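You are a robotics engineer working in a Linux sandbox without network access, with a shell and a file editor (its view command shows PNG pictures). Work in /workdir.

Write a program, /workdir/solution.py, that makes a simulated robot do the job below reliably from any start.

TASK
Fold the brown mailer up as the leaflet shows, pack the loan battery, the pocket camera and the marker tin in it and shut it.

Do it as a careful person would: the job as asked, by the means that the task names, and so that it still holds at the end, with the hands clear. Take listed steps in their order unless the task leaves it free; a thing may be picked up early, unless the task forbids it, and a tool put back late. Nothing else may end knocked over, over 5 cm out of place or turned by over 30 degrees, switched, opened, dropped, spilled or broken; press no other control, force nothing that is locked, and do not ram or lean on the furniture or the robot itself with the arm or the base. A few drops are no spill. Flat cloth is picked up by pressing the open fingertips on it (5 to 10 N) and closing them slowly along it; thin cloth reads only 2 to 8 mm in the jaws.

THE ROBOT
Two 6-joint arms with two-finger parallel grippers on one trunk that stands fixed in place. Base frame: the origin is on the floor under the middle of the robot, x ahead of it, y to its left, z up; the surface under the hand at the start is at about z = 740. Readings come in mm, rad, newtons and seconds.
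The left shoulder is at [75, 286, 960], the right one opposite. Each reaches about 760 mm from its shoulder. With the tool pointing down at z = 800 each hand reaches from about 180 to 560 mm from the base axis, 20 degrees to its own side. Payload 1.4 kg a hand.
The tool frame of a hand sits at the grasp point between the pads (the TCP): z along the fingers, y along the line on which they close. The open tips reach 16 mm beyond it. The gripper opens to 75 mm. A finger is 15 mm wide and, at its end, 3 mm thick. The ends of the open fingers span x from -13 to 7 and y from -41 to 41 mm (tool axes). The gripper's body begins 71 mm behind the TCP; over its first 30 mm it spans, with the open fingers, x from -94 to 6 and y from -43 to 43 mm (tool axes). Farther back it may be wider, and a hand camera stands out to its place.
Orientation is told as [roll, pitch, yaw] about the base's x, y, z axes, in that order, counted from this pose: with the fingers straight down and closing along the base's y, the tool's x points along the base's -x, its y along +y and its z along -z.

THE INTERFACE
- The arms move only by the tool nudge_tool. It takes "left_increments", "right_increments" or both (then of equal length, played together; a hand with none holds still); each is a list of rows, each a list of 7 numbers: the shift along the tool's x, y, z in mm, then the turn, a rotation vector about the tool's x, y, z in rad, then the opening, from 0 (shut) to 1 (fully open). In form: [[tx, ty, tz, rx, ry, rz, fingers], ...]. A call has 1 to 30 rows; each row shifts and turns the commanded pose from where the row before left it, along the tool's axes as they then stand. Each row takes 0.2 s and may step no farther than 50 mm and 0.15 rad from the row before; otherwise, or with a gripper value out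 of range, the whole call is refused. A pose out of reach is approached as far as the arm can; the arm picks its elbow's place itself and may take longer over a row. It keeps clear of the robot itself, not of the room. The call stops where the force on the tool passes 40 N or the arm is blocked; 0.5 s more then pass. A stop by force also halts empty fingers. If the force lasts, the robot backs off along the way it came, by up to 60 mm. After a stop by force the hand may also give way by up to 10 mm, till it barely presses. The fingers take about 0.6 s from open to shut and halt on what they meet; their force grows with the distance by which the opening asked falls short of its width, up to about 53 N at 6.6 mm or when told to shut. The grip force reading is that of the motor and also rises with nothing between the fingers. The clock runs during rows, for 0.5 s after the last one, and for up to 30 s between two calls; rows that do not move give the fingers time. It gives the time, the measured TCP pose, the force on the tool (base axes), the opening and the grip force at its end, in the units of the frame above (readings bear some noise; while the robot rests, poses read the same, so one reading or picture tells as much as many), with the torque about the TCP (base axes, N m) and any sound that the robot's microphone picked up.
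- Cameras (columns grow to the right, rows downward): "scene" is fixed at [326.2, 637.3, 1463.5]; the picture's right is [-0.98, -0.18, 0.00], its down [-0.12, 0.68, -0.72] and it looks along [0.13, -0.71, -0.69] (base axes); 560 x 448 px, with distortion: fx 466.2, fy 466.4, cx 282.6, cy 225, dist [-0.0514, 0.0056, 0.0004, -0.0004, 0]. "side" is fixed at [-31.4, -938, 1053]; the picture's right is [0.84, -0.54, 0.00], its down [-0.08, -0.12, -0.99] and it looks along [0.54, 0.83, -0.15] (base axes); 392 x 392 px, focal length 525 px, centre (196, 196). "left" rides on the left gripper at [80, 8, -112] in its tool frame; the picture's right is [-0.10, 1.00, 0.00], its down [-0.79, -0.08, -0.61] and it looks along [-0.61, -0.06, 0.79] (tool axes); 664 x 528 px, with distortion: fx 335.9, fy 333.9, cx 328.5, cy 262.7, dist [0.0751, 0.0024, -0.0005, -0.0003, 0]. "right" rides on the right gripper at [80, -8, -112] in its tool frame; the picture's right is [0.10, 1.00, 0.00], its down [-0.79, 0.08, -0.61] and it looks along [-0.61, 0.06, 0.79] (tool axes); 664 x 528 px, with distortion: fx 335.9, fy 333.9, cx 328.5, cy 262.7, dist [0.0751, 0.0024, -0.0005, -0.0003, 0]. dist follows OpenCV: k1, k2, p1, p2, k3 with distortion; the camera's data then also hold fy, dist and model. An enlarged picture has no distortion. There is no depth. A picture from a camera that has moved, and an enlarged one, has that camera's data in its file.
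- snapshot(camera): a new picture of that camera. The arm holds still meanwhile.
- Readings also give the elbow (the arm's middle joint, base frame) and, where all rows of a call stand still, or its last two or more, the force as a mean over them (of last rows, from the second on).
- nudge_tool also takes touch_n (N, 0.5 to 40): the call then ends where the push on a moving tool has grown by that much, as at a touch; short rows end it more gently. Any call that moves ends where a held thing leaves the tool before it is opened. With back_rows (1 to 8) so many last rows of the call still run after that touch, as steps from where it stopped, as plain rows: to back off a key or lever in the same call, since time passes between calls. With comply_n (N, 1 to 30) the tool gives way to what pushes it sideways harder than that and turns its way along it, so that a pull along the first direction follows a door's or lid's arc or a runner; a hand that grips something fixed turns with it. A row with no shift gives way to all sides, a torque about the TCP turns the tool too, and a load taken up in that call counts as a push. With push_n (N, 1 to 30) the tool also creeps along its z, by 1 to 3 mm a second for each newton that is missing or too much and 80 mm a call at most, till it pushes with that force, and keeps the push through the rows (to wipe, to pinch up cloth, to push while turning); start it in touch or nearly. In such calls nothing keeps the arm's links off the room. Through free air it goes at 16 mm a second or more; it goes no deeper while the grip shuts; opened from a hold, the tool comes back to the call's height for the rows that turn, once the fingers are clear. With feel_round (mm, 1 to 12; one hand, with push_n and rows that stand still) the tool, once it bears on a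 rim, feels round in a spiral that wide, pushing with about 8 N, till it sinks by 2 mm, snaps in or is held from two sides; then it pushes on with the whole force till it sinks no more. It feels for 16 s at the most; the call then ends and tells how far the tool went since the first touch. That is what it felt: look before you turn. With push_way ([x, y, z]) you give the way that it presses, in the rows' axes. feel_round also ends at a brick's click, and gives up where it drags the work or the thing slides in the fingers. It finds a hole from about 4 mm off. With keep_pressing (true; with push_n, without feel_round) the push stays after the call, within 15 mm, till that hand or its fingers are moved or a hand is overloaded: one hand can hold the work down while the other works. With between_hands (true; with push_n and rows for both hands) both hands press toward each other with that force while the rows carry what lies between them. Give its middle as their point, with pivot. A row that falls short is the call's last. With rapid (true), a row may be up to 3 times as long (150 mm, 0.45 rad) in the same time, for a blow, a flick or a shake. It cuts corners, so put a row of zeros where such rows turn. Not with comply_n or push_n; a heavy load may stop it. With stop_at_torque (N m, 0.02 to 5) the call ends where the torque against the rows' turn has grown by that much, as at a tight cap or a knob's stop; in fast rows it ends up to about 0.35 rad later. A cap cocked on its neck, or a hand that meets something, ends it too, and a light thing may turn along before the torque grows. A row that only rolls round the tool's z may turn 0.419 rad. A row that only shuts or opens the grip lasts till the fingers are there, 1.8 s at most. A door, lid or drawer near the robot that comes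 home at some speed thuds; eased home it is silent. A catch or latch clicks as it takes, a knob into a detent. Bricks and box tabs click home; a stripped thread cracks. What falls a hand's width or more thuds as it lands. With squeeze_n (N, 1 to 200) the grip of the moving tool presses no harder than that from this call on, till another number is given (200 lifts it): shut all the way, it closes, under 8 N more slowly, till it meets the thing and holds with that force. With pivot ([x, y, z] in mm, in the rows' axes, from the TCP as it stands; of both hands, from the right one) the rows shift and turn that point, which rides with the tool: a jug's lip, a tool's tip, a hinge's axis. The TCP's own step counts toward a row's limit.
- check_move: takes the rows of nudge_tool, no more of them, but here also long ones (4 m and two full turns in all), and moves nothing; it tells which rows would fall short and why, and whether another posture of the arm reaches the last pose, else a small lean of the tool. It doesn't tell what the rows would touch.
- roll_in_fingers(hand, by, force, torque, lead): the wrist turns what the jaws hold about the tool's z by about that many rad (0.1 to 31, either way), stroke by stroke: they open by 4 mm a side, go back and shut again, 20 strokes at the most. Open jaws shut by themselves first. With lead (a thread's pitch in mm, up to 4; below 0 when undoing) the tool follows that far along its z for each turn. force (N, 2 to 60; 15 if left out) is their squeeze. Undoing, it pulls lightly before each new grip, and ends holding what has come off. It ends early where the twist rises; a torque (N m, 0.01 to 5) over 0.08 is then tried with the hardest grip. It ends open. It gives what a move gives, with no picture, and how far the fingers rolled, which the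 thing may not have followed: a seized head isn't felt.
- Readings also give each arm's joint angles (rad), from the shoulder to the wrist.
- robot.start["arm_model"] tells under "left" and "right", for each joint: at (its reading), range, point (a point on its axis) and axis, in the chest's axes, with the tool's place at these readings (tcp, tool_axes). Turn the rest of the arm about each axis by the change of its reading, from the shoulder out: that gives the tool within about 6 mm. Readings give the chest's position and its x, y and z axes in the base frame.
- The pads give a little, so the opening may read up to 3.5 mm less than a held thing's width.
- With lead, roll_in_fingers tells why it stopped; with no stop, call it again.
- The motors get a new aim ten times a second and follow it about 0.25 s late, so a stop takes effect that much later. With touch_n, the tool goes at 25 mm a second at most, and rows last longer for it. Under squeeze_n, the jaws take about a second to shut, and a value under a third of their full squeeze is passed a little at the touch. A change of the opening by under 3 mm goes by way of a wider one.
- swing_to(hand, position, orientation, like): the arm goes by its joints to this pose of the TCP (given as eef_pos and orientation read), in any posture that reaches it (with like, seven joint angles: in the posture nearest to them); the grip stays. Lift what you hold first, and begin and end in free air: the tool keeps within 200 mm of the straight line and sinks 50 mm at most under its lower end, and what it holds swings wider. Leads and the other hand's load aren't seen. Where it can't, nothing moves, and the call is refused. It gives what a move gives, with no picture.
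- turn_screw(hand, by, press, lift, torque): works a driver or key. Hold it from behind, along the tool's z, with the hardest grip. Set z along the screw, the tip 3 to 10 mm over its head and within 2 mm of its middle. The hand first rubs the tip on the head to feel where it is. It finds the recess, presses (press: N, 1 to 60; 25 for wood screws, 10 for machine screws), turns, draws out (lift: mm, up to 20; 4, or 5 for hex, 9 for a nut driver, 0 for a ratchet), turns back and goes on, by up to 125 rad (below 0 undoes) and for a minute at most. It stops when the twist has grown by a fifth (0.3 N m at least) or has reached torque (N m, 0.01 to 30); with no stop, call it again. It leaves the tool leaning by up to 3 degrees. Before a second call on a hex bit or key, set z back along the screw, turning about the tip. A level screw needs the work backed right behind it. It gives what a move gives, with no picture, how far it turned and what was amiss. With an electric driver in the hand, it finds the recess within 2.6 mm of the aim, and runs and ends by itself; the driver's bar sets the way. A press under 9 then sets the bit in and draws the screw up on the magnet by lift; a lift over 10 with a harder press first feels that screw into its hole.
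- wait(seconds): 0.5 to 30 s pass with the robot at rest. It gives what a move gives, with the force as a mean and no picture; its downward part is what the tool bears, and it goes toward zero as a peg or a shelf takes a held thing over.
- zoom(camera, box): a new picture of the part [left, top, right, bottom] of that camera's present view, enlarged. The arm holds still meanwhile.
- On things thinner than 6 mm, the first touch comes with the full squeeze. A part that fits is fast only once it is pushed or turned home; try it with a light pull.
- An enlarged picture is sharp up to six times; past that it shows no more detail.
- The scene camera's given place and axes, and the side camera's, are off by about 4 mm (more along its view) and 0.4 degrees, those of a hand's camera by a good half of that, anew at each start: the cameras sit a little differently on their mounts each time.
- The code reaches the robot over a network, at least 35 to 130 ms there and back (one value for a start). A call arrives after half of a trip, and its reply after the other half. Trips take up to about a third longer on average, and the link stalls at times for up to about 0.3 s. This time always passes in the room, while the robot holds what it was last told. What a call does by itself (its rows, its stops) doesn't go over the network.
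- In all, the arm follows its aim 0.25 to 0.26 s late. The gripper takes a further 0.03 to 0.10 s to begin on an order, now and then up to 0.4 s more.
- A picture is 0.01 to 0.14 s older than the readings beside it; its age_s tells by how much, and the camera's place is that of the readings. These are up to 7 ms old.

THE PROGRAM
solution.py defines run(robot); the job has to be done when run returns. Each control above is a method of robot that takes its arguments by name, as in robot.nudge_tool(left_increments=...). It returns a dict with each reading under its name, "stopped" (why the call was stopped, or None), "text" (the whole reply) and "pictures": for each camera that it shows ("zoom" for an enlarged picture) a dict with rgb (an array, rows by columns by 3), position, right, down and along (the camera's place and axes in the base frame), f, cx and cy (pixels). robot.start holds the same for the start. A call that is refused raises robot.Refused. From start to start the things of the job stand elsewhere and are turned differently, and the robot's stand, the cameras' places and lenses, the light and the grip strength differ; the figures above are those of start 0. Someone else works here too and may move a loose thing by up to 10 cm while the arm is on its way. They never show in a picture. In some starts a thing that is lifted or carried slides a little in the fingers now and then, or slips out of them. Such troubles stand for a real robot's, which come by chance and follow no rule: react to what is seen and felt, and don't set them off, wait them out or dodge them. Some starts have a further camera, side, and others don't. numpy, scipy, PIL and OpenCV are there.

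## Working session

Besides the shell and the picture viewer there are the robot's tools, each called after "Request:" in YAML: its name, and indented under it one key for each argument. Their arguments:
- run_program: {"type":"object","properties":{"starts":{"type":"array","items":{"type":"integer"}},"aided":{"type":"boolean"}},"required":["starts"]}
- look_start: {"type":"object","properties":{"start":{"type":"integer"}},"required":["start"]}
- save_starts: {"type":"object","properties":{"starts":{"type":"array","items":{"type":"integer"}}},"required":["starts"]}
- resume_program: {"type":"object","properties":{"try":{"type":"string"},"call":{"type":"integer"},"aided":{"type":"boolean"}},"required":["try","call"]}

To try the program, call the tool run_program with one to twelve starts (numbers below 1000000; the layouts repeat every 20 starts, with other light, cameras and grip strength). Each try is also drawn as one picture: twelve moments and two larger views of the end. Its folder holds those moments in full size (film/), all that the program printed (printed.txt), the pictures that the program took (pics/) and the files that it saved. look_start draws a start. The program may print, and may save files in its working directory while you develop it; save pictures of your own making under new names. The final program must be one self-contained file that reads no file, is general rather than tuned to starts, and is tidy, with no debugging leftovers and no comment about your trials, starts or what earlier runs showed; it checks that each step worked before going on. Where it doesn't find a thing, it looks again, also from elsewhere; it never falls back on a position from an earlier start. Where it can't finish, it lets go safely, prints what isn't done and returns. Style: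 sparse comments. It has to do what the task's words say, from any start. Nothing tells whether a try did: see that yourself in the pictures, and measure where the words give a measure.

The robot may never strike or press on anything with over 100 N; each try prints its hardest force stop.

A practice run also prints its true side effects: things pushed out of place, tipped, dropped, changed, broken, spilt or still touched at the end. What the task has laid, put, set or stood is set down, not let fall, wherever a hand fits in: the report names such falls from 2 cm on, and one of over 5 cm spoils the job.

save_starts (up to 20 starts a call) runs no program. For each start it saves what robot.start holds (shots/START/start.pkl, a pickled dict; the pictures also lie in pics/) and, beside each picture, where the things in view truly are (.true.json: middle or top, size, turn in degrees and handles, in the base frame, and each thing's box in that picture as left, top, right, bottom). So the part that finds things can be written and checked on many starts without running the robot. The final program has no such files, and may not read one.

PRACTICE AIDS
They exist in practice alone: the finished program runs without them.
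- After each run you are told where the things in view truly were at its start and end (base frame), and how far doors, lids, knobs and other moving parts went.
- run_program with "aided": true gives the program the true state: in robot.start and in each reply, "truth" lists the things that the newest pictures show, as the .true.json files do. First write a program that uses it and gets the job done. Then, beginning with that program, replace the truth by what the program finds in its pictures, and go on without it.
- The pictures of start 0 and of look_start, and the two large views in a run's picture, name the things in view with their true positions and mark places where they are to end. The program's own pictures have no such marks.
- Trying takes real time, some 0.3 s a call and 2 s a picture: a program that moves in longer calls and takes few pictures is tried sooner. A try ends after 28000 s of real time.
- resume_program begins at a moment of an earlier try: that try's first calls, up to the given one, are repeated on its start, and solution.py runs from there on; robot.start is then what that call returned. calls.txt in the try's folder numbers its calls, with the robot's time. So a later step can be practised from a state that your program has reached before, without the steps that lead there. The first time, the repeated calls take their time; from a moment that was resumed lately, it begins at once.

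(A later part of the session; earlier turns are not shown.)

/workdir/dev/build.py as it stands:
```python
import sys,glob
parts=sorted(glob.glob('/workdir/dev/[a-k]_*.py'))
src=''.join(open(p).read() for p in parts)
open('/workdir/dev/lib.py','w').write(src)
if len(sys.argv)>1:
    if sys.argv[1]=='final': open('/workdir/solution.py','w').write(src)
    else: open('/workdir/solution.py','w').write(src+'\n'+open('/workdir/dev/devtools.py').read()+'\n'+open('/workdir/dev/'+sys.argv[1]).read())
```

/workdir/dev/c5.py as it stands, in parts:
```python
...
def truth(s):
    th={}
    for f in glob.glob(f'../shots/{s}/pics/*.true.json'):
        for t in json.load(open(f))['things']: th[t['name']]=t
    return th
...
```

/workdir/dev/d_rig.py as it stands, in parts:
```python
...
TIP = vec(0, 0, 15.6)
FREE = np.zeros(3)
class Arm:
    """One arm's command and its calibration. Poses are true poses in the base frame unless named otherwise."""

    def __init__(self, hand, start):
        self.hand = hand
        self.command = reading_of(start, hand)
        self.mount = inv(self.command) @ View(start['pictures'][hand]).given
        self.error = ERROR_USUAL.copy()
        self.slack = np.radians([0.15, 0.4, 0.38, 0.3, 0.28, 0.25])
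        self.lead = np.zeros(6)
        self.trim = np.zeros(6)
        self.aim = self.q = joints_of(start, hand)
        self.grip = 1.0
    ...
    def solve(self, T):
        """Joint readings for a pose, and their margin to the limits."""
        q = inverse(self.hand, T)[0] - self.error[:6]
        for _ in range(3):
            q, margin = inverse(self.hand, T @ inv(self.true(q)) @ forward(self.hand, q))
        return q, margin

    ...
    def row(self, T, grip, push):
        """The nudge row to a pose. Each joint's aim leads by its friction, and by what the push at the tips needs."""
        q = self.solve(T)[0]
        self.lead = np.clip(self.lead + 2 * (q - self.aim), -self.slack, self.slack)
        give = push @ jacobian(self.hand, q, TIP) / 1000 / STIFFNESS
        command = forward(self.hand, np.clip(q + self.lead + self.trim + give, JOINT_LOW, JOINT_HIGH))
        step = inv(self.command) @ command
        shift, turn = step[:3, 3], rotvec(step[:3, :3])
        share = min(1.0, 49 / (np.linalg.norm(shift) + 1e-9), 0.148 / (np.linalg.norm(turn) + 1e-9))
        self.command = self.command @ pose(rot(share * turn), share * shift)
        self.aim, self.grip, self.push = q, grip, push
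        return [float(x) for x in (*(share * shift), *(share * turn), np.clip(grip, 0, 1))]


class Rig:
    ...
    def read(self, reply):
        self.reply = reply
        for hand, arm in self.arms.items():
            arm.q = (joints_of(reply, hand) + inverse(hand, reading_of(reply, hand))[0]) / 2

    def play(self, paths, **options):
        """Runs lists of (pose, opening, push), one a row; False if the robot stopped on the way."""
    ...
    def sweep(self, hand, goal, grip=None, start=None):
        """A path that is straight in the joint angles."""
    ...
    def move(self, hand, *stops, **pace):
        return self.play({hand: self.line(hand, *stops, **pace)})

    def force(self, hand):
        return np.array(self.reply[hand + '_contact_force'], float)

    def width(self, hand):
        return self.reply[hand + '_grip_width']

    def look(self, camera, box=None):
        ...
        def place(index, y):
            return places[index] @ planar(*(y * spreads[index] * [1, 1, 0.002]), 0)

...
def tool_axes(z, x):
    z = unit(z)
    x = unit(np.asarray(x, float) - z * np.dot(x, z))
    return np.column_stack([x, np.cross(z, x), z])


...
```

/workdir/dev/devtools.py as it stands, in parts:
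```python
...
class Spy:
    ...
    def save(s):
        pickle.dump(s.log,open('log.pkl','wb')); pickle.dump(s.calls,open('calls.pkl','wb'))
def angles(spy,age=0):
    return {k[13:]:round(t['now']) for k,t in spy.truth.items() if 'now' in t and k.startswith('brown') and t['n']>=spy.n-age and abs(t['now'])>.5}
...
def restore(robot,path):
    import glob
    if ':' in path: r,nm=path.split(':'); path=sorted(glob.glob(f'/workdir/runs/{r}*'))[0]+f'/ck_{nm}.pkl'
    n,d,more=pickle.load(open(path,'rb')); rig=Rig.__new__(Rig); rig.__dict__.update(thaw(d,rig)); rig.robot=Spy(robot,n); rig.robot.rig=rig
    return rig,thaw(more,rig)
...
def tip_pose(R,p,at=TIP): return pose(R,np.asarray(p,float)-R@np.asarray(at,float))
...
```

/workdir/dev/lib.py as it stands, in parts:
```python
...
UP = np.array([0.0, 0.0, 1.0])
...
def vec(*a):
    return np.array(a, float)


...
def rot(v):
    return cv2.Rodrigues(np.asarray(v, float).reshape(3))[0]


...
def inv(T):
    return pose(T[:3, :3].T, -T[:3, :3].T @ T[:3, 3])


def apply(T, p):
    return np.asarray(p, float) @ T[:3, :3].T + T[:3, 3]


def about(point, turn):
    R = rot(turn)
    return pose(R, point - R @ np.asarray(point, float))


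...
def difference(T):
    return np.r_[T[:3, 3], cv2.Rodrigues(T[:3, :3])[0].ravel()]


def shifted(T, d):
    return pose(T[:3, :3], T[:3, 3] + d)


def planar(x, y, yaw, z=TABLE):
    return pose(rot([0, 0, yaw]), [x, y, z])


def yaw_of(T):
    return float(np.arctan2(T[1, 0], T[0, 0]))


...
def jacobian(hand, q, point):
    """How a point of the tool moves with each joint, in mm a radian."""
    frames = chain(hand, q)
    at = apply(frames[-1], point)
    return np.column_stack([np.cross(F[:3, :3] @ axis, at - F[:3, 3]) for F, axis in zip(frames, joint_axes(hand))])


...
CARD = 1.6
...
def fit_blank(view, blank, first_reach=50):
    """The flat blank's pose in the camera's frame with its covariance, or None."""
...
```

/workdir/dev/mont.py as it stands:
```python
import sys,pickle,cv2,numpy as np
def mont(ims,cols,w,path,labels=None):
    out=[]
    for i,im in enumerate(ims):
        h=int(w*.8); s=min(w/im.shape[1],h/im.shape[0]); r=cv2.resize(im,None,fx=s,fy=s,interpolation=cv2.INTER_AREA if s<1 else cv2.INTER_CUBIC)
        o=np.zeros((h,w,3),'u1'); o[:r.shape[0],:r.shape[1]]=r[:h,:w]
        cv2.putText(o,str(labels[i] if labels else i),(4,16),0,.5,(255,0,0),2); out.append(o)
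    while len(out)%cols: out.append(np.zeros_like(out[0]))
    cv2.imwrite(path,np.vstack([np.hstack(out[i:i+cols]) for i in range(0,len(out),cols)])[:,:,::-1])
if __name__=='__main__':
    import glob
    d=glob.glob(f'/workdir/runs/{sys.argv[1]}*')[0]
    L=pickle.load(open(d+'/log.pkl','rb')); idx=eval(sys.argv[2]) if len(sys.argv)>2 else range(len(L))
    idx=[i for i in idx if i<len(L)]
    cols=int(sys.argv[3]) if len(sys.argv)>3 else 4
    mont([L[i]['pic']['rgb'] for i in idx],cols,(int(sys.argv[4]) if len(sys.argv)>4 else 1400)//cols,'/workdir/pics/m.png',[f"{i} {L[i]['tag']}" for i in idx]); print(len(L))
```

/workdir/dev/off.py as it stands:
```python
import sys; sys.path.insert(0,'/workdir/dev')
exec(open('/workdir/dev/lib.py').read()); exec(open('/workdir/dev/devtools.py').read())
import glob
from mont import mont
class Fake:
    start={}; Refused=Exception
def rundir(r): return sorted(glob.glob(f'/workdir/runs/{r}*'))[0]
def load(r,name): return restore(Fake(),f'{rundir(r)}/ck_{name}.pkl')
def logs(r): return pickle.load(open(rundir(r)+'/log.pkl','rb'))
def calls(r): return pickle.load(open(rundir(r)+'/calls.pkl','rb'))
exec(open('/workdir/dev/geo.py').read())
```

View /workdir/pics/leaf.png

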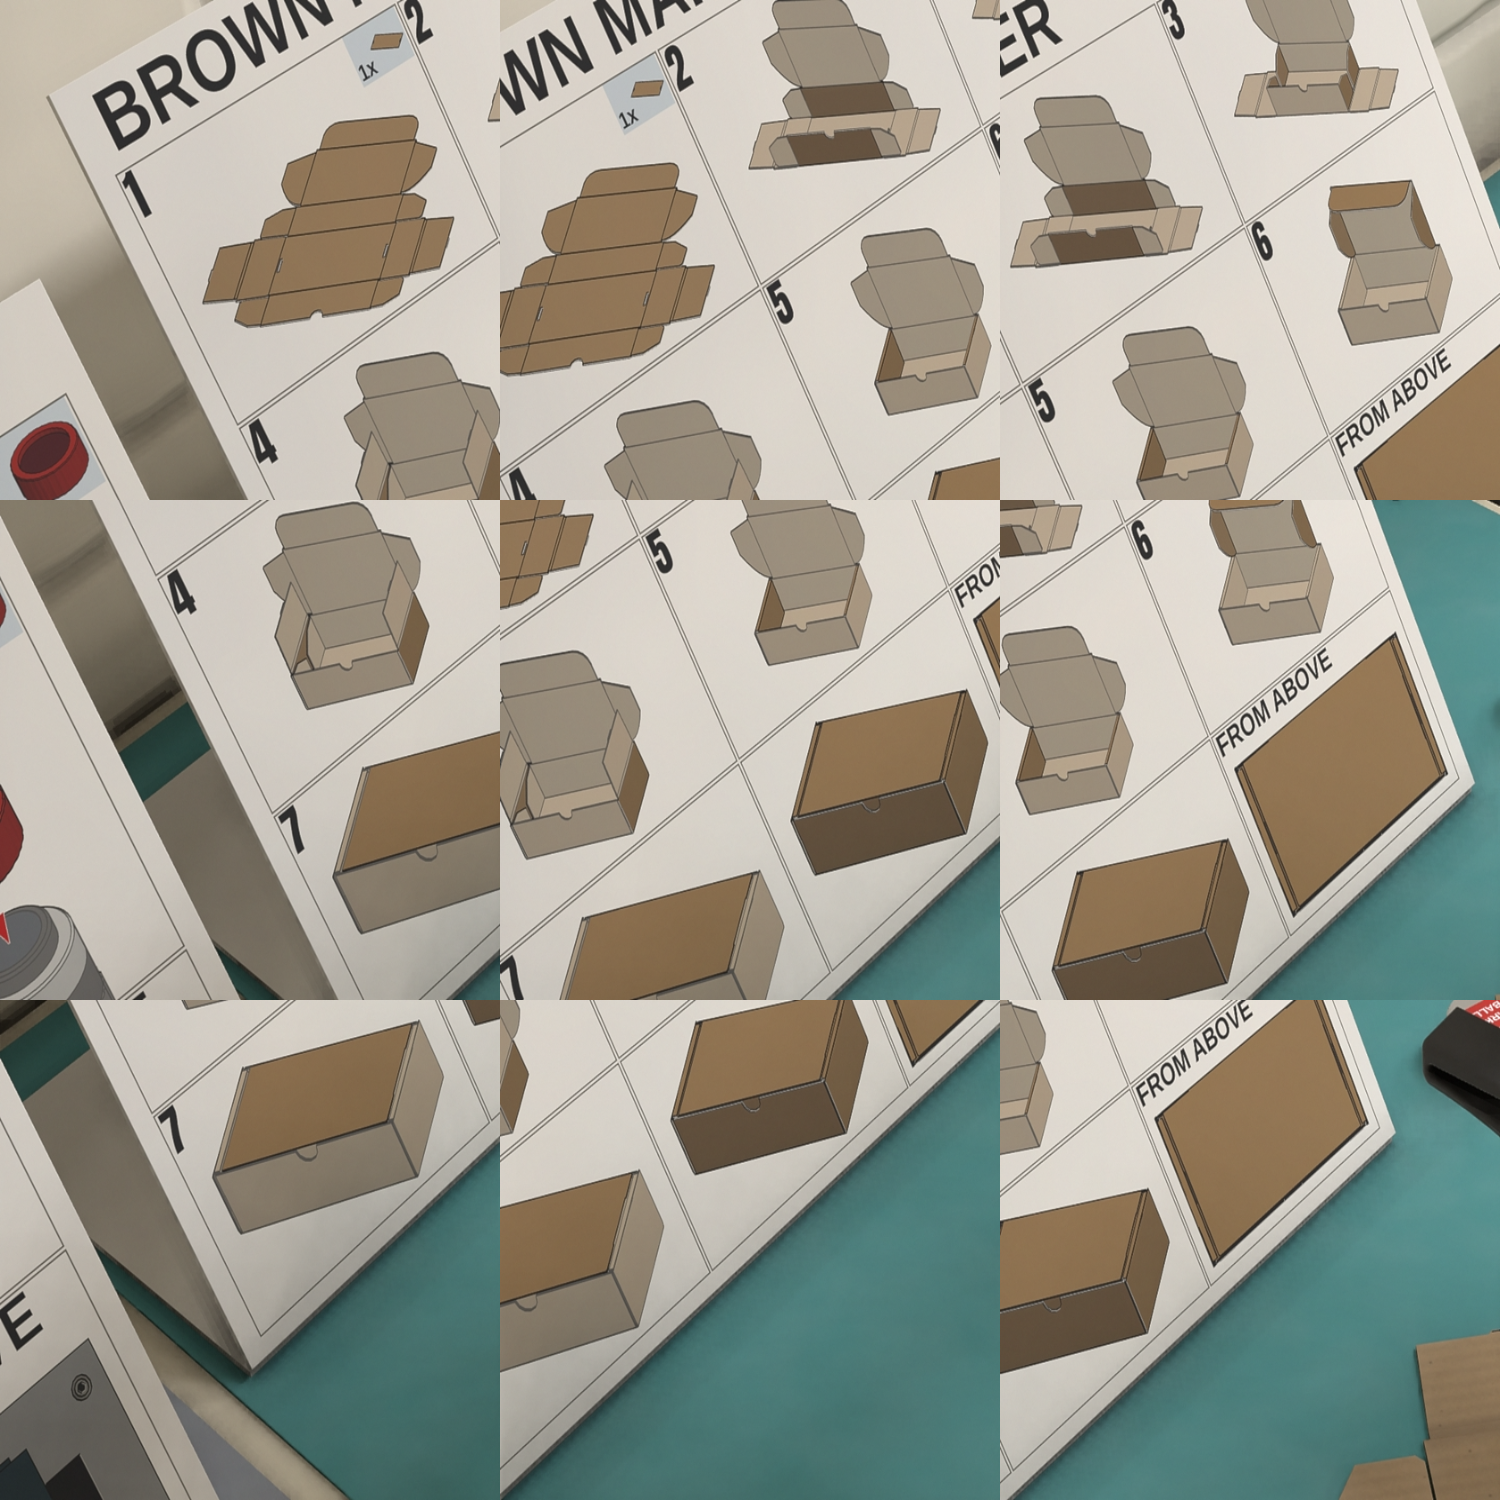

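View /workdir/runs/020_start7/film.png

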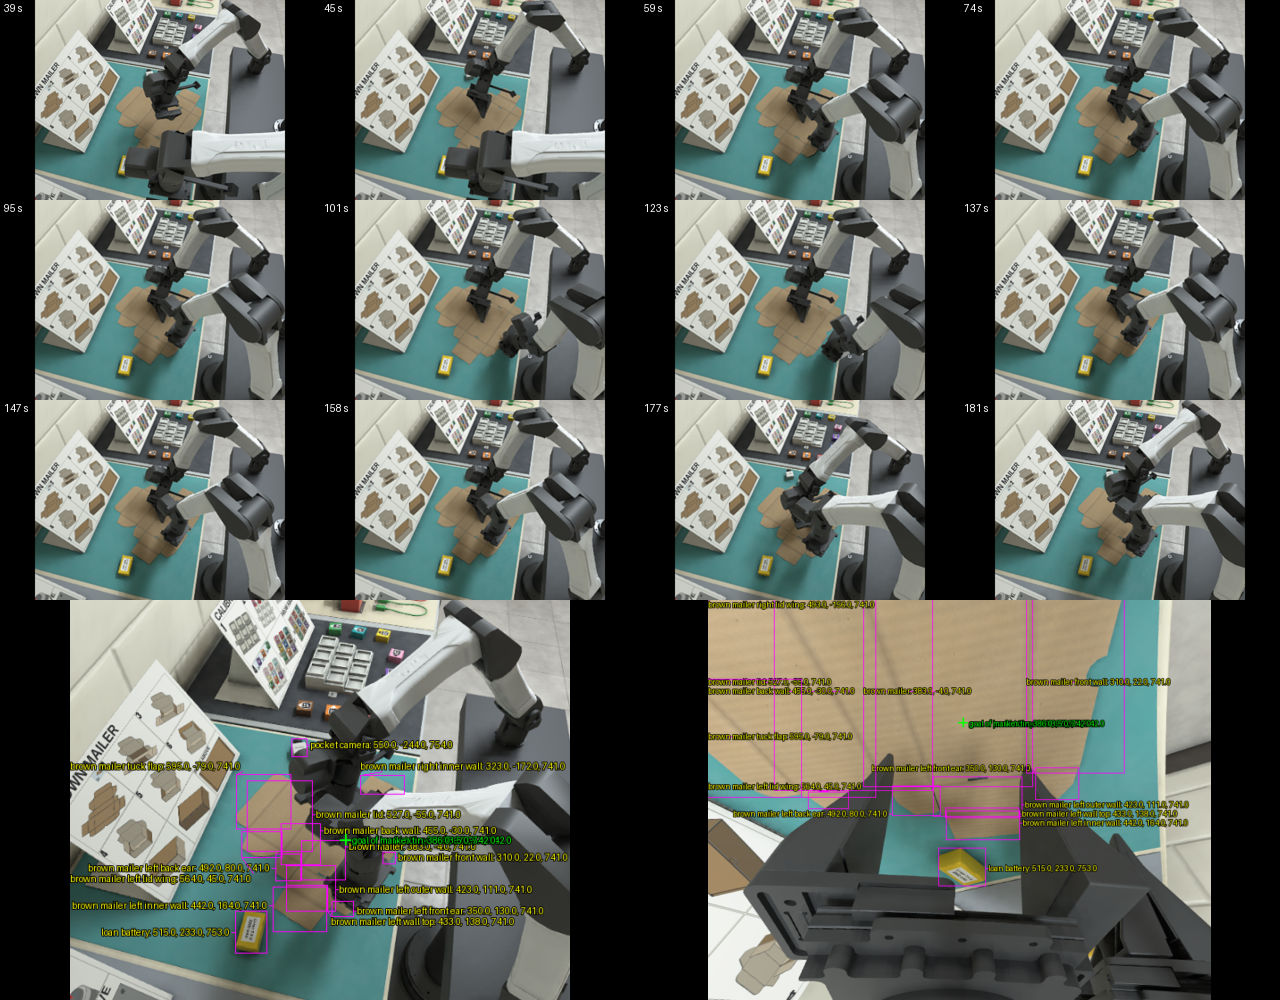

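```bash
cd /workdir; for r in 005 006 008 009 010 011 012 013 014; do echo "=== $r"; awk '/^def run/{p=1} p' runs/${r}_start7/solution.py | grep -v "def rep\|def hold\|finally\|try:" | cut -c1-210 | tail -14; done | head -150
```

```text
=== 005
        B=survey(rig)
        m=spy.truth['brown mailer']
        print(len(rig.sightings),rig.misfit,B[:3,3],np.degrees(yaw_of(B)),m['centre'],m['yaw'])
        for h in HANDS: print(np.degrees(rig[h].error[:6]),rig[h].error[6:9],np.degrees(rig[h].error[9:]),rig[h].mount[:3,3])
        checkpoint(rig,'cal',B=B)
        for h,R in (('left',leaning(-40,10)),('right',leaning(40,40))):
            T=pose(R,apply(B,[-40*SIDE[h],0,1.6])-R@[6 if h=='left' else 6,0,15.6])
            rig.play({h:rig.sweep(h,shifted(T,[0,0,40]),0)})
            for dz in (10,5,2,0,-2,-5,-10,-15,-20,-10,0,10):
                rig.move(h,shifted(T,[0,0,dz]),shifted(T,[0,0,dz]),step=8)
                print(h,dz,rig[h].pose[:3,3]-T[:3,3],rig.force(h),np.degrees(rig[h].q-rig[h].aim))
            for d in ([10,0,0],[0,10,0],[-10,0,0],[0,-10,0],[2,0,0],[0,2,0],[0,0,2]):
                rig.move(h,shifted(rig[h].target,d),step=8); print('free',d,rig[h].pose[:3,3]-rig[h].target[:3,3],np.degrees(rig[h].q-rig[h].aim))
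            rig.move(h,shifted(T,[0,0,60])); rig.play({h:rig.sweep(h,parked(h))})
=== 006
        # right holds, left lifts the left inner wall edge
        yaw=np.degrees(yaw_of(B))
        H=tip_pose(leaning(45,20),apply(B,[30,0,CARD]),[6,0,15.6])
        R=leaning(yaw,25); u=B[:3,0]
        def P(uu,z): return tip_pose(R,apply(B,[uu,0,z]),[6,0,15.6])
        print(rig['right'].solve(H),rig['left'].solve(P(-215,0)))
        rig.play({'right':rig.sweep('right',shifted(H,[0,0,40]),0),'left':rig.sweep('left',P(-215,40),0)})
        rig.play({'right':rig.line('right',H,vec(0,0,-14),step=10),'left':rig.line('left',P(-215,0),vec(0,0,-1),step=10)})
        rep('down'); peek(rig,'left')
        rig.move('left',P(-203,0),u*3-UP,step=4); rep('edge'); peek(rig,'left'); checkpoint(rig,'edge',B=B)
        for a in (5,10,20,30,40):
            r=np.radians(a); L=107.6
            rig.move('left',(P(-95.7-L*np.cos(r),L*np.sin(r)),3*(u*np.cos(r)-UP*np.sin(r))),step=4); rep(a); peek(rig,'left')
        rig.move('left',(P(-230,80),FREE)); rep('off'); peek(rig,'left')
=== 008
        rig.play({'right':rig.sweep('right',shifted(H,[0,0,40]),0)})
        rig.move('right',H,vec(0,0,-14),step=10)
        at=vec(0,37.5,15.6); first=True
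        for tilt,F,dn in ((3,3,2),(10,3,2),(20,3,2),(10,1.5,3),(35,2,3)):
            R=rot(-B[:3,1]*np.radians(tilt))@leaning(yaw+90,0)
            def P(uu,z): return tip_pose(R,apply(B,[uu,-27,z]),at)
                rig.look('left'); print(t,apply(inv(B),apply(rig['left'].pose,at)),rig.force('left')@B[:3,:3],angles(spy))
            print('tilt',tilt,F,dn,R[:,2]@u)
            rig.play({'left':rig.sweep('left',P(-215,30),1)})
            rig.move('left',P(-215,0),-dn*UP,step=10); rep('down')
            rig.move('left',P(-203,0),u*F-dn*UP,step=3); rep('edge')
            rig.move('left',(P(-203,2),u*F),P(-203,5),step=1.5); rep('5')
            rig.move('left',P(-202,15),step=3); rep('15')
            rig.move('left',(P(-215,15),FREE),P(-225,30))
=== 009
        rig.play({'left':rig.sweep('left',P(-112,30),1)})
        rig.move('left',P(-112,0),-1.5*UP,step=10)
        rig.move('left',P(-102,0),v*3-1.5*UP,step=3); rep('edge')
        rig.move('left',*[(A(a,51.7),2*(v*np.cos(np.radians(a))-UP*np.sin(np.radians(a))*.5)) for a in range(5,46,5)],step=3); rep('45')
        rig.move('left',(A(60,42),FREE),A(75,40),A(90,40),step=5); rep('90')
        rig.move('left',A(60,42),A(30,55),step=8); rep('rel')
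        robot.wait(seconds=10); spy.n+=1; rep('wait')
        rig.move('left',A(60,42),A(90,40),step=8); robot.wait(seconds=10); spy.n+=1; rep('hold')
        rig.move('left',A(60,42),A(30,55),step=8); rep('rel')
        for top in (110,130,150,170):
            rig.move('left',*[A(a,40) for a in range(60,top+1,10)],step=8); rep(top)
            rig.move('left',*[A(a,42) for a in range(top,50,-10)],step=8); rep('rel')
        robot.wait(seconds=30); spy.n+=1; rep('wait')
        robot.wait(seconds=30); spy.n+=1; rep('wait')
=== 010
        rig.move('left',(P(-103,0),v*2-3*UP),v*4.5-3*UP,step=3); rep('edge')
        rig.move('left',v*2.5); rep('edge')
        rig.move('left',*[(A(a,51.7),2*(v*np.cos(np.radians(a))-UP*np.sin(np.radians(a))*.5)) for a in range(5,46,5)],step=3); rep('45')
        if not angles(spy): return
        rig.move('left',(A(60,42),FREE),A(75,40),A(90,40),step=5); rep('90')
        rig.move('left',A(60,42),A(30,55),step=8); rep('rel')
        robot.wait(seconds=10); spy.n+=1; rep('wait')
        rig.move('left',A(60,42),A(90,40),step=8); robot.wait(seconds=10); spy.n+=1; rep('hold')
        rig.move('left',A(60,42),A(30,55),step=8); rep('rel')
        for top in (110,130,150,170):
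            rig.move('left',*[A(a,40) for a in range(60,top+1,10)],step=8); rep(top)
            rig.move('left',*[A(a,42) for a in range(top,50,-10)],step=8); rep('rel')
        robot.wait(seconds=30); spy.n+=1; rep('wait')
        robot.wait(seconds=30); spy.n+=1; rep('wait')
=== 011
        for args in ((5,0,2,4,2),(5,-20,2,4,2),(0,0,2,4,2)):
            A,rep=trial(*args,top=45)
            if angles(spy).get('front wall',0)>20: break
        else: return
        rig.move('left',(A(60,42),FREE),A(75,40),A(90,40),step=5); rep('90')
        rig.move('left',A(60,42),A(30,55),step=8); rep('rel')
        spy.wait(seconds=10); rep('wait')
        rig.move('left',A(60,42),A(90,40),step=8); spy.wait(seconds=10); rep('hold')
        rig.move('left',A(60,42),A(30,55),step=8); rep('rel')
        for top in (110,130,150,170):
            rig.move('left',*[A(a,40) for a in range(60,top+1,10)],step=8); rep(top)
            rig.move('left',*[A(a,45) for a in range(top,50,-10)],step=8); rep('rel')
        spy.wait(seconds=30); rep('wait')
        spy.wait(seconds=30); rep('wait')
=== 012
        for args in ((5,0,1.5,3.5,2),(0,0,1.5,3.5,2),(10,0,1.5,3.5,2)):
            A,rep=trial(*args,top=45)
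            if angles(spy).get('front wall',0)>20: break
        else: return
        rig.move('left',(A(60,42),FREE),A(75,40),A(90,40),step=5); rep('90')
        rig.move('left',A(60,42),A(30,55),step=8); rep('rel')
        spy.wait(seconds=10); rep('wait')
        rig.move('left',A(60,42),A(90,40),step=8); spy.wait(seconds=10); rep('hold')
        rig.move('left',A(60,42),A(30,55),step=8); rep('rel')
        for top in (110,130,150,170):
            rig.move('left',*[A(a,40) for a in range(60,top+1,10)],step=8); rep(top)
            rig.move('left',*[A(a,45) for a in range(top,50,-10)],step=8); rep('rel')
        spy.wait(seconds=30); rep('wait')
        spy.wait(seconds=30); rep('wait')
=== 013
            first=False
            vw=rig.look('left'); s=fit_blank(vw,B,12)
            if s is not None:
                N=vw.place@s[0]; N=planar(N[0,3],N[1,3],yaw_of(N)); B=N
            print(' a0',spy.truth['brown mailer front wall']['now'],end='')
            rig.move('left',P(-107,12),P(-107,0),-down*UP,(P(-103,0),v*push-down*UP),step=8); rep('e',False)
            rig.move('left',v*keep-down*UP*.5,(A(top,51.7),keep*v),step=step); rep('up')
            return A,rep,P
        for args in (('o',0,0,1,3),('o',0,0,1,20),('o',0,0,2.5,20),('o',-5,0,1.5,20),('o',6,0,1,20),('o',0,15,1.5,20),('o',0,-10,1.5,20),
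                     ('i',10,0,1,20),('i',10,0,2.5,3),('i',20,0,1.5,20),('i',5,0,1.5,20),('i',10,15,1.5,20),('i',10,-10,1.5,20)):
            A,rep,P=trial(*args)
            rig.move('left',(A(5,60),FREE),step=8); rep('rel')
            if spy.truth['brown mailer front wall']['now']>.3:
                rig.move('left',P(-110,20),P(-93,20),P(-93,1),-3*UP,FREE,step=10)
=== 014
            rig.move('left',(P(-101,0),v*push-down*UP),step=3); rep('e')
            if step:
                rig.move('left',v*keep-down*UP*.4,(A(top,50),keep*v),step=step); rep('up')
                spy.wait(seconds=3); rep('w')
            else:
                rig.move('left',v*keep-1*UP); rep('k')
                for z in (1,2.5,4,7): rig.move('left',(P(-101,z),v*keep)); rep(z)
            return A,rep,P
        for args in (('o',0,0,3,0,3,5.5),('o',0,0,5,0,3,6.5),('i',8,0,3,0,3,5.5),('i',8,0,5,0,3,6.5),
                     ('o',0,0,3,20,3,5.5),('o',0,0,5,20,3,6.5),('o',-4,0,4,20,3,6),('i',8,0,3,20,3,5.5),('i',8,0,5,20,3,6.5),('i',3,0,4,20,3,6)):
            A,rep,P=trial(*args)
            rig.move('left',FREE,shifted(rig['left'].target,-v*10),step=12); rep('rel')
            if spy.truth['brown mailer front wall']['now']>.3:
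                rig.move('left',P(-110,20),P(-93,20),P(-93,1),-3*UP,FREE,step=10)
```

```bash
cd /workdir/dev; python3 - <<'E'
s=open('d_rig.py').read()
s=s.replace("give = push @ jacobian(self.hand, q, TIP)","give = push @ jacobian(self.hand, q, self.contact)")
s=s.replace('''unless named otherwise."""

    def __init__(self, hand, start):''','''unless named otherwise."""
    contact = TIP

    def __init__(self, hand, start):''')
open('d_rig.py','w').write(s)
E
cat > x4.py <<'E'
def run(robot):
    rig,m=restore(robot,'007:cal'); spy=rig.robot; B=m['B']
    try:
        def span(h,o,d,L,names,down=10,bias=.5,sq=6,back=7,top=30,close=8):
            nonlocal B
            arm=rig[h]; D=B[:3,:3]@d; O=apply(B,o); ax=np.cross(D,UP); W=L+back+4
            best=None
            for s in (1,-1):
                R=tool_axes(-UP,s*ax); g=np.sign(R[:,1]@D)
                T=tip_pose(rot(-ax*1.6/W)@R,O-D*back+CARD*UP,[0,-g*W/2,15.6]); mg=min(arm.solve(T)[1],arm.solve(about(O,ax*np.radians(top))@T)[1])
                if best is None or mg>best[0]: best=(mg,T,g)
            mg,T,g=best; print('span',names,down,bias,sq,'margin',round(mg,2))
            def rep(t,look=True):
                if look: spy.tag=str(t); rig.look(h)
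                w=rig.width(h); a=apply(inv(B),apply(arm.pose,[0,g*w/2,15.6]))-o; b=apply(inv(B),apply(arm.pose,[0,-g*w/2,15.6]))-o
                print(f' {t}: A {a@d:.1f} {a[2]:.1f} B {b@d:.1f} {b[2]:.1f} w {w} ff {rig.reply[h+"_finger_force"]} fz {rig.force(h)[2]}',[spy.truth.get('brown mailer '+n,{}).get('now') for n in names] if look else '')
            rig.play({h:rig.sweep(h,shifted(T,[0,0,35]),W/75)})
            arm.contact=vec(0,-g*W/2*bias,15.6)
            rig.move(h,shifted(T,[0,0,8]),T,-down*UP,step=10); rep('down',False)
            T=shifted(T,-D*2)
            rig.play({h:[(T,(W-close)/75,-down*UP)]*4},squeeze_n=sq); rep('shut')
            arm.contact=vec(0,-g*L/2,15.6); piv=O-D*back+CARD*UP
            for lo,hi in ((0,6),(6,14),(14,top)):
                rig.play({h:[(about(piv,ax*np.radians(a))@T,(W-close)/75,-down*UP) for a in np.linspace(lo,hi,5)[1:]]}); rep(hi)
                if max(spy.truth.get('brown mailer '+n,{}).get('now',0) for n in names)<1.5: break
            rig.move(h,FREE,W/75); arm.contact=TIP
            rig.move(h,shifted(arm.target,[0,0,50]),shifted(T,[0,0,110]),1.0); vw=rig.look(h); s=fit_blank(vw,B,25)
            if s is not None: N=vw.place@s[0]; N=planar(N[0,3],N[1,3],yaw_of(N)); print(' moved',difference(inv(B)@N)[[0,1,5]]*[1,1,57]); B=N
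            print(' end',angles(spy)); return max(spy.truth.get('brown mailer '+n,{}).get('now',0) for n in names)>3
        for kw in (dict(),dict(down=16,sq=12),dict(down=16,sq=12,bias=.1,close=12)):
            if span('left',vec(-40,-51,0),vec(0,-1,0),51.7,['front wall'],**kw): break
        for kw in (dict(),dict(down=16,sq=12)):
            if span('left',vec(-147.7,0,0),vec(-1,0,0),57.8,['left inner wall','left wall top'],back=4,**kw): break
    finally: spy.save()
E
python3 build.py x4.py
```

```text
(no output)
```

Request:
resume_program:
  try: "007_start7"
  call: 28
  aided: true

```text
start 7: the program ran to its end; ended at 105 s after 55 calls; force stops 0; side effects: none; picture: runs/021_start7/film.png
truly, at the start (base frame, mm): brown mailer middle [395.0, -2.0, 741.0], turned -111.0 degrees; loan battery middle [515.0, 233.0, 753.0], turned 94.0 degrees; brown mailer inside top [398.0, -3.0, 742.0], turned -111.0 degrees; pocket camera middle [550.0, -244.0, 754.0], turned 24.0 degrees; marker tin middle [474.0, -214.0, 752.0], turned -76.0 degrees; marker block middle [359.0, -495.0, 752.0], turned 82.0 degrees; brown mailer front wall middle [323.0, 26.0, 741.0], turned to 0.0 degrees (shut 90.0, open 0.0); brown mailer left front ear middle [366.0, 133.0, 741.0], turned to -0.0 degrees (shut 90.0, open 0.0); marker block middle [359.0, -595.0, 752.0], turned 6.0 degrees; brown mailer right front ear middle [283.0, -82.0, 741.0], turned to -0.0 degrees (shut 90.0, open 0.0); marker block middle [414.0, -395.0, 752.0], turned 96.0 degrees; brown mailer left outer wall middle [439.0, 112.0, 741.0], turned to -0.0 degrees (shut 90.0, open 0.0); brown mailer left wall top middle [449.0, 138.0, 741.0], turned to -0.0 degrees (shut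 90.0, open 0.0); brown mailer left inner wall middle [459.0, 164.0, 741.0], turned to 0.0 degrees (shut 90.0, open 0.0); marker block middle [359.0, -695.0, 752.0], turned -6.0 degrees; brown mailer right outer wall middle [350.0, -115.0, 741.0], turned to -0.0 degrees (shut 90.0, open 0.0)
truly, at the end (base frame, mm): brown mailer middle [396.0, -1.0, 741.0], turned -111.0 degrees; loan battery middle [515.0, 233.0, 753.0], turned 94.0 degrees; brown mailer inside top [399.0, -3.0, 742.0], turned -111.0 degrees; pocket camera middle [550.0, -244.0, 754.0], turned 24.0 degrees; marker tin middle [474.0, -214.0, 752.0], turned -76.0 degrees; brown mailer left inner wall middle [461.0, 164.0, 742.0], turned to -0.1 degrees (shut 90.0, open 0.0); brown mailer left wall top middle [451.0, 138.0, 741.0], turned to 1.3 degrees (shut 90.0, open 0.0); brown mailer left outer wall middle [440.0, 112.0, 741.0], turned to -0.0 degrees (shut 90.0, open 0.0); brown mailer left front ear middle [368.0, 134.0, 741.0], turned to 0.0 degrees (shut 90.0, open 0.0); brown mailer left back ear middle [508.0, 78.0, 741.0], turned to 0.2 degrees (shut 90.0, open 0.0); brown mailer left lid wing middle [578.0, 41.0, 741.0], turned to 0.0 degrees (shut 90.0, open 0.0); brown mailer front wall middle [324.0, 27.0, 741.0], turned to 0.1 degrees (shut 90.0, open 0.0); brown mailer back wall middle [467.0, -30.0, 741.0], turned to 0.0 degrees (shut 90.0, open 0.0); marker block middle [414.0, -395.0, 752.0], turned 96.0 degrees; brown mailer lid middle [538.0, -57.0, 741.0], turned to -0.0 degrees (shut 90.0, open 0.0); marker block middle [359.0, -495.0, 752.0], turned 82.0 degrees
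truly, parts that move: brown mailer front wall turns from 90 (shut) to 0 (open) degrees: 0 at the start, 0 to 7.3 on the way, 0.1 at the end; brown mailer left front ear turns from 90 (shut) to 0 (open) degrees: -0 at the start, -0 to -0 on the way, 0 at the end; brown mailer right front ear turns from 90 (shut) to 0 (open) degrees: -0 at the start, -0 to 0.1 on the way, 0.1 at the end; brown mailer left outer wall turns from 90 (shut) to 0 (open) degrees: -0 at the start, -0.1 to 0.2 on the way, -0 at the end; brown mailer left wall top turns from 90 (shut) to 0 (open) degrees: -0 at the start, -0 to 8.1 on the way, 1.3 at the end; brown mailer left inner wall turns from 90 (shut) to 0 (open) degrees: 0 at the start, -0.7 to 8.2 on the way, -0.1 at the end; brown mailer right outer wall turns from 90 (shut) to 0 (open) degrees: -0 at the start, -0 to 0.1 on the way, 0.1 at the end; brown mailer right inner wall turns from 90 (shut) to 0 (open) degrees: 0 at the start, 0 to 0 on the way, -0 at the end
span ['front wall'] 10 0.5 6 margin 0.17
 down: A 57.4 -0.8 B -5.3 0.4 w 62.7 ff 0.0 fz 13.7 
 shut: A 54.0 -0.2 B -3.9 0.5 w 57.9 ff 6.4 fz 11.9 [0.4]
 6: A 51.0 5.1 B -3.0 0.4 w 54.2 ff 0.1 fz 12.4 [0.7]
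 moved [ 1.3  0.1 -0. ]
 end {'front wall': 1}
span ['front wall'] 16 0.5 12 margin 0.17
 down: A 59.9 -1.0 B -3.0 -0.6 w 62.9 ff 0.0 fz 17.4 
 shut: A 56.6 -0.8 B -3.2 -0.6 w 59.8 ff 0.7 fz 14.8 [0.8]
 6: A 54.1 4.8 B -2.7 -0.3 w 57.1 ff 10.4 fz 15.2 [7.1]
 14: A 48.3 12.0 B -4.5 0.4 w 54.0 ff 0.2 fz 15.9 [0.1]
 moved [0.5 0.7 0.1]
 end {}
span ['front wall'] 16 0.1 12 margin 0.16
 down: A 56.6 -1.5 B -6.1 -0.3 w 62.7 ff 0.0 fz 18.3 
 shut: A 54.1 -1.5 B -3.0 -0.6 w 57.1 ff 13.1 fz 17.2 [0.3]
 6: A 54.2 5.0 B -2.5 -0.3 w 57.0 ff 11.3 fz 16.2 [7.3]
 14: A 46.4 11.4 B -3.4 0.3 w 51.0 ff 0.1 fz 15.6 [0.1]
 moved [ 0.7 -0.6 -0.1]
 end {}
span ['left inner wall', 'left wall top'] 10 0.5 6 margin 0.53
 down: A 63.7 -0.9 B -2.0 0.3 w 65.8 ff 0.1 fz 8.2 
 shut: A 60.4 -1.2 B -0.5 -0.0 w 60.9 ff 5.9 fz 10.0 [-0.2, 0.5]
 6: A 59.9 5.4 B -0.7 0.2 w 60.8 ff 4.9 fz 10.0 [3.6, 3.6]
 14: A 57.8 14.1 B -1.2 0.5 w 60.6 ff 4.0 fz 9.3 [8.2, 8.1]
 30: A 50.5 28.7 B 0.3 1.2 w 57.3 ff 0.0 fz 8.3 [-0.7, 1.0]
 moved [-0.9 -0.4 -0.1]
 end {'left inner wall': -1, 'left wall top': 1}
span ['left inner wall', 'left wall top'] 16 0.5 12 margin 0.53
 down: A 62.5 -1.7 B -3.4 -0.5 w 65.9 ff 0.1 fz 18.8 
 shut: A 60.4 -1.7 B -1.9 -0.6 w 62.3 ff 9.3 fz 15.5 [-0.7, 0.9]
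 6: A 59.4 4.2 B -2.3 -0.4 w 61.9 ff 8.0 fz 16.4 [3.1, 3.3]
 14: A 57.2 12.6 B 0.0 -0.1 w 58.6 ff 0.0 fz 15.0 [-0.1, 1.4]
 moved [-3.5  0.1  0.1]
 end {'left wall top': 1}
```

```bash
cd /workdir/dev; python3 - <<'E'
s=open('x4.py').read()
s=s.replace("top=30,close=8):","top=30,close=25,segs=((0,30),),n=10):")
s=s.replace("for lo,hi in ((0,6),(6,14),(14,top)):","for lo,hi in segs:").replace("np.linspace(lo,hi,5)","np.linspace(lo,hi,n+1)")
s=s.replace("for kw in (dict(),dict(down=16,sq=12),dict(down=16,sq=12,bias=.1,close=12)):","for kw in (dict(down=16,sq=8,bias=.1),dict(down=16,sq=8,bias=.1,n=2,segs=((0,4),(4,7),(7,9),(9,11),(11,13),(13,16),(16,20),(20,30)))):")
s=s.replace("for kw in (dict(),dict(down=16,sq=12)):","for kw in (dict(down=14,sq=5,bias=.1,top=45,segs=((0,45),)),):")
s=s.replace("rig.play({h:[(T,(W-close)/75,-down*UP)]*4},squeeze_n=sq)","rig.play({h:[(T,(W-close)/75,-down*UP)]*6},squeeze_n=sq)")
open('x4.py','w').write(s)
E
python3 build.py x4.py
```

```text
(no output)
```

Request:
resume_program:
  try: "007_start7"
  call: 28
  aided: true

```text
start 7: the program ran to its end; ended at 82 s after 27 calls; force stops 0; side effects: none; picture: runs/022_start7/film.png
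truly, at the start (base frame, mm): brown mailer middle [395.0, -2.0, 741.0], turned -111.0 degrees; loan battery middle [515.0, 233.0, 753.0], turned 94.0 degrees; brown mailer inside top [398.0, -3.0, 742.0], turned -111.0 degrees; pocket camera middle [550.0, -244.0, 754.0], turned 24.0 degrees; marker tin middle [474.0, -214.0, 752.0], turned -76.0 degrees; marker block middle [359.0, -495.0, 752.0], turned 82.0 degrees; brown mailer front wall middle [323.0, 26.0, 741.0], turned to 0.0 degrees (shut 90.0, open 0.0); brown mailer left front ear middle [366.0, 133.0, 741.0], turned to -0.0 degrees (shut 90.0, open 0.0); marker block middle [359.0, -595.0, 752.0], turned 6.0 degrees; brown mailer right front ear middle [283.0, -82.0, 741.0], turned to -0.0 degrees (shut 90.0, open 0.0); marker block middle [414.0, -395.0, 752.0], turned 96.0 degrees; brown mailer left outer wall middle [439.0, 112.0, 741.0], turned to -0.0 degrees (shut 90.0, open 0.0); brown mailer left wall top middle [449.0, 138.0, 741.0], turned to -0.0 degrees (shut 90.0, open 0.0); brown mailer left inner wall middle [459.0, 164.0, 741.0], turned to 0.0 degrees (shut 90.0, open 0.0); marker block middle [359.0, -695.0, 752.0], turned -6.0 degrees; brown mailer right outer wall middle [350.0, -115.0, 741.0], turned to -0.0 degrees (shut 90.0, open 0.0)
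truly, at the end (base frame, mm): brown mailer middle [400.0, -5.0, 741.0], turned -112.0 degrees; loan battery middle [515.0, 233.0, 753.0], turned 94.0 degrees; brown mailer inside top [403.0, -7.0, 742.0], turned -112.0 degrees; pocket camera middle [550.0, -244.0, 754.0], turned 24.0 degrees; marker tin middle [474.0, -214.0, 752.0], turned -76.0 degrees; brown mailer left inner wall middle [466.0, 160.0, 741.0], turned to -0.8 degrees (shut 90.0, open 0.0); brown mailer left wall top middle [456.0, 134.0, 741.0], turned to 1.2 degrees (shut 90.0, open 0.0); brown mailer left outer wall middle [445.0, 108.0, 741.0], turned to -0.0 degrees (shut 90.0, open 0.0); brown mailer left front ear middle [373.0, 130.0, 741.0], turned to 0.1 degrees (shut 90.0, open 0.0); brown mailer left back ear middle [513.0, 74.0, 741.0], turned to 0.0 degrees (shut 90.0, open 0.0); brown mailer left lid wing middle [583.0, 36.0, 741.0], turned to 0.1 degrees (shut 90.0, open 0.0); brown mailer front wall middle [329.0, 24.0, 741.0], turned to 0.1 degrees (shut 90.0, open 0.0); brown mailer back wall middle [471.0, -34.0, 741.0], turned to -0.0 degrees (shut 90.0, open 0.0); marker block middle [414.0, -395.0, 752.0], turned 96.0 degrees; brown mailer lid middle [541.0, -63.0, 741.0], turned to 0.0 degrees (shut 90.0, open 0.0); marker block middle [359.0, -495.0, 752.0], turned 82.0 degrees
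truly, parts that move: brown mailer front wall turns from 90 (shut) to 0 (open) degrees: 0 at the start, 0 to 1.4 on the way, 0.1 at the end; brown mailer left front ear turns from 90 (shut) to 0 (open) degrees: -0 at the start, -0 to 0.1 on the way, 0.1 at the end; brown mailer right front ear turns from 90 (shut) to 0 (open) degrees: -0 at the start, -0 to -0 on the way, 0 at the end; brown mailer left outer wall turns from 90 (shut) to 0 (open) degrees: -0 at the start, -0.1 to 0.1 on the way, -0 at the end; brown mailer left wall top turns from 90 (shut) to 0 (open) degrees: -0 at the start, -0 to 1.2 on the way, 1.2 at the end; brown mailer left inner wall turns from 90 (shut) to 0 (open) degrees: 0 at the start, -0.8 to 0 on the way, -0.8 at the end; brown mailer right outer wall turns from 90 (shut) to 0 (open) degrees: -0 at the start, -0 to 0.2 on the way, 0 at the end; brown mailer right inner wall turns from 90 (shut) to 0 (open) degrees: 0 at the start, 0 to 0 on the way, -0 at the end
span ['front wall'] 16 0.1 8 margin 0.17
 down: A 57.7 -1.3 B -4.8 -0.2 w 62.6 ff 0.0 fz 17.7 
 shut: A 55.1 -1.3 B -3.2 -0.4 w 58.3 ff 4.8 fz 16.7 [0.2]
 30: A 33.4 18.9 B -1.6 0.5 w 39.6 ff 0.1 fz 17.7 [1.2]
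 moved [ 0.8 -3.2  0.2]
 end {'front wall': 1}
span ['front wall'] 16 0.1 8 margin 0.18
 down: A 57.4 -1.5 B -5.6 -0.3 w 63.0 ff 0.0 fz 17.9 
 shut: A 52.3 -0.7 B 0.9 -0.2 w 51.4 ff 15.8 fz 16.6 [1.4]
 4: A 44.7 2.0 B 6.9 -0.1 w 37.9 ff 0.1 fz 14.1 [0.1]
 moved [ 2.1  7.3 -1. ]
 end {}
span ['left inner wall', 'left wall top'] 14 0.1 5 margin 0.31
 down: A 63.3 -1.9 B -2.6 -0.7 w 65.9 ff 0.1 fz 15.9 
 shut: A 60.5 -1.7 B -1.5 -0.4 w 62.0 ff 6.6 fz 14.1 [-0.2, 0.5]
 45: A 29.8 28.2 B -0.9 0.4 w 41.4 ff 0.0 fz 13.2 [-0.8, 1.2]
 moved [-2.6  0.6  0. ]
 end {'left inner wall': -1, 'left wall top': 1}
```

```bash
cd /workdir/dev; ls -t | head -5; ls ../runs | tail -3; cat c5.py; python3 - <<'E'
from off import *
L=logs('022')
for t in L[-1]['truth'][:9]: print({k:v for k,v in t.items() if k!='box'})
c=calls('022'); print([k for k in c[0][3]])
E
```

```text
lib.py
x4.py
d_rig.py
x3.py
devtools.py
020_start7
021_start7
022_start7
from c1 import *
import json,glob
def truth(s):
    th={}
    for f in glob.glob(f'../shots/{s}/pics/*.true.json'):
        for t in json.load(open(f))['things']: th[t['name']]=t
    return th
if __name__=='__main__':
 ims=[]
 for s in range(20):
    st=pickle.load(open(f'../shots/{s}/start.pkl','rb')); m=truth(s)['brown mailer']; M=planar(*m['centre'][:2],np.radians(m['yaw']))
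    line=str(s)
    for c in ('scene','left'):
        p=st['pictures'][c]; g=np.stack(np.meshgrid(np.arange(-80,80,5.),np.arange(-80,200,5.),[1.6]),-1).reshape(-1,3)
        uv=proj(K_of(p),apply(inv(campose(p))@M,g)).astype('f4'); col=cv2.remap(p['rgb'],uv[None,:,0],uv[None,:,1],1)[0].astype(float)+1
        col=col[col[:,0]>np.percentile(col[:,0],60)]; b=np.median(col,0)
        I=p['rgb'].reshape(-1,3)+1.; t=np.median(I[(I[:,0]<I[:,1]*.85)&(I[:,1]>50)],0)
        line+=f'  {c} {b.astype(int)} {np.log(b[[0,2]]/b[1])} teal {t.astype(int)} {np.log(t[[0,2]]/t[1])}'
    if s%2: print(line)
    p=st['pictures']['scene']; x,y=np.meshgrid(np.arange(950,100,-2.5),np.arange(550,-550,-2.5),indexing='ij')
    uv=proj(K_of(p),apply(inv(campose(p)),np.stack([x,y,0*x+740],-1))).astype('f4'); im=cv2.remap(p['rgb'],uv[...,0],uv[...,1],1)
    for v in (200,400,600,800): im[int((950-v)/2.5),::3]=255
    for v in (-400,-200,0,200,400): im[::3,int((550-v)/2.5)]=255
    cv2.putText(im,str(s),(4,20),0,.7,(255,0,0),2); ims.append(im)
 cv2.imwrite('../pics/m.png',cv2.resize(np.vstack([np.hstack(ims[i:i+5]) for i in range(0,20,5)])[:,:,::-1],None,fx=.85,fy=.85,interpolation=cv2.INTER_AREA))
{'name': 'brown mailer', 'centre': [400.0, -5.0, 741.0], 'size': [191.0, 102.0, 2.0], 'yaw': -112.0, 'tilt': 0, 'foot_top_z': [740.0, 742.0]}
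{'name': 'loan battery', 'centre': [515.0, 233.0, 753.0], 'size': [70.0, 40.0, 26.0], 'yaw': 94.0, 'tilt': 0, 'foot_top_z': [740.0, 766.0]}
{'name': 'brown mailer inside', 'top': [403.0, -7.0, 742.0], 'size': [152.0, 76.0], 'yaw': -112.0}
{'name': 'pocket camera', 'centre': [550.0, -244.0, 754.0], 'size': [36.0, 54.0, 28.0], 'yaw': 24.0, 'tilt': 0, 'foot_top_z': [740.0, 768.0]}
{'name': 'marker tin', 'centre': [474.0, -214.0, 752.0], 'size': [46.0, 46.0, 24.0], 'yaw': -76.0, 'tilt': 0, 'foot_top_z': [740.0, 764.0]}
{'name': 'brown mailer left inner wall', 'centre': [466.0, 160.0, 741.0], 'handles': [[473.0, 176.0, 741.0]], 'moves': 'turns', 'axis': [0.93, -0.38, 0.0], 'pivot': [457.0, 136.0, 741.0], 'now': -0.8, 'shut_open': [90.0, 0.0]}
{'name': 'brown mailer left wall top', 'centre': [456.0, 134.0, 741.0], 'moves': 'turns', 'axis': [0.93, -0.38, 0.0], 'pivot': [455.0, 132.0, 741.0], 'now': 1.2, 'shut_open': [90.0, 0.0]}
{'name': 'brown mailer left outer wall', 'centre': [445.0, 108.0, 741.0], 'moves': 'turns', 'axis': [0.93, -0.38, 0.0], 'pivot': [436.0, 84.0, 741.0], 'now': -0.0, 'shut_open': [90.0, 0.0]}
{'name': 'brown mailer left front ear', 'centre': [373.0, 130.0, 741.0], 'handles': [[383.0, 144.0, 741.0]], 'moves': 'turns', 'axis': [0.93, -0.38, 0.0], 'pivot': [363.0, 111.0, 741.0], 'now': 0.1, 'shut_open': [90.0, 0.0]}
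['stopped', 'text', 'time', 'left_eef_pos', 'left_orientation', 'left_contact_force', 'left_moment', 'left_grip_width', 'left_finger_force', 'left_joint angles', 'left_elbow', 'right_eef_pos', 'right_orientation', 'right_contact_force', 'right_moment', 'right_grip_width', 'right_finger_force', 'right_joint angles', 'right_elbow', "left joints allow a turn about the tool's z of", 'chest position', 'chest axes', 'truth']
```

```bash
cd /workdir/dev; python3 - <<'E'
from c5 import *
for s in range(20):
    t=truth(s); m=t['brown mailer']; o=f"{s:2d} M {m['centre'][0]:.0f},{m['centre'][1]:.0f},{m['yaw']:.0f} "
    for n in ('loan battery','pocket camera','marker tin'):
        if n in t:
            c=t[n]['centre']; sy=300*np.sign(c[1]); o+=f"| {c[0]:.0f},{c[1]:.0f},{c[2]:.0f} y{t[n]['yaw']:.0f} d{np.hypot(c[0]-60,c[1]-sy):.0f} "
        else: o+='| - '
    print(o)
E
python3 c5.py >/dev/null
```

```text
 0 M 390,-20,-114 | 453,262,753 y76 d395 | 675,-287,754 y141 d615 | 509,-238,752 y-87 d453 
 1 M 422,-41,-99 | 448,295,753 y28 d388 | 475,-259,754 y62 d417 | 634,-215,752 y43 d580 
 2 M 498,-50,-63 | 514,283,753 y-126 d454 | 618,-209,756 y-141 d565 | 427,-236,752 y-57 d373 
 3 M 335,-80,-114 | 407,199,753 y-57 d361 | 372,-340,754 y-53 d315 | 532,-304,752 y-113 d472 
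 4 M 379,39,132 | 504,325,753 y-26 d445 | 469,-196,754 y-169 d422 | 398,-228,752 y127 d346 
 5 M 405,183,145 | 399,390,753 y-133 d351 | 551,-106,754 y-3 d528 | 467,-110,752 y22 d449 
 6 M 473,-163,-63 | 568,258,753 y-11 d510 | 699,-172,755 y112 d652 | 624,-271,752 y-46 d565 
 7 M 395,-2,-111 | 515,233,753 y94 d460 | 550,-244,754 y24 d493 | 474,-214,752 y-76 d423 
 8 M 446,58,-58 | 708,207,753 y13 d655 | 356,-228,754 y-100 d305 | 688,-151,752 y161 d645 
 9 M 383,95,139 | 444,313,753 y-28 d384 | 434,-210,754 y-111 d385 | 658,-183,752 y75 d609 
10 M 467,37,-116 | 693,303,753 y-99 d633 | 522,-161,754 y23 d482 | 618,-160,752 y147 d575 
11 M 445,-79,-94 | 552,138,753 y61 d518 | 449,-390,754 y-162 d399 | 593,-276,752 y-38 d534 
12 M 433,-34,-125 | 438,325,753 y-45 d379 | 564,-205,756 y-114 d513 | 681,-236,752 y157 d624 
13 M 397,64,137 | 526,234,753 y5 d471 | 456,-211,754 y133 d406 | 528,-125,752 y75 d500 
14 M 397,130,-105 | 466,350,753 y179 d409 | 566,-256,753 y8 d508 | 519,-162,752 y42 d479 
15 M 336,102,55 | 405,378,753 y66 d354 | 545,-171,754 y86 d502 | 557,-96,752 y100 d537 
16 M 290,19,-74 | 528,292,753 y-151 d468 | 490,-225,754 y49 d436 | 259,-168,752 y147 d239 
17 M 471,-28,-103 | 604,276,753 y-76 d545 | 726,-271,754 y40 d667 | 595,-231,752 y-56 d539 
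18 M 419,41,-118 | 584,137,753 y-79 d549 | 566,-274,754 y-150 d507 | 361,-289,752 y-14 d301 
19 M 437,-93,-104 | 486,183,753 y45 d442 | 585,-303,754 y32 d525 | 399,-323,752 y24 d340 
```

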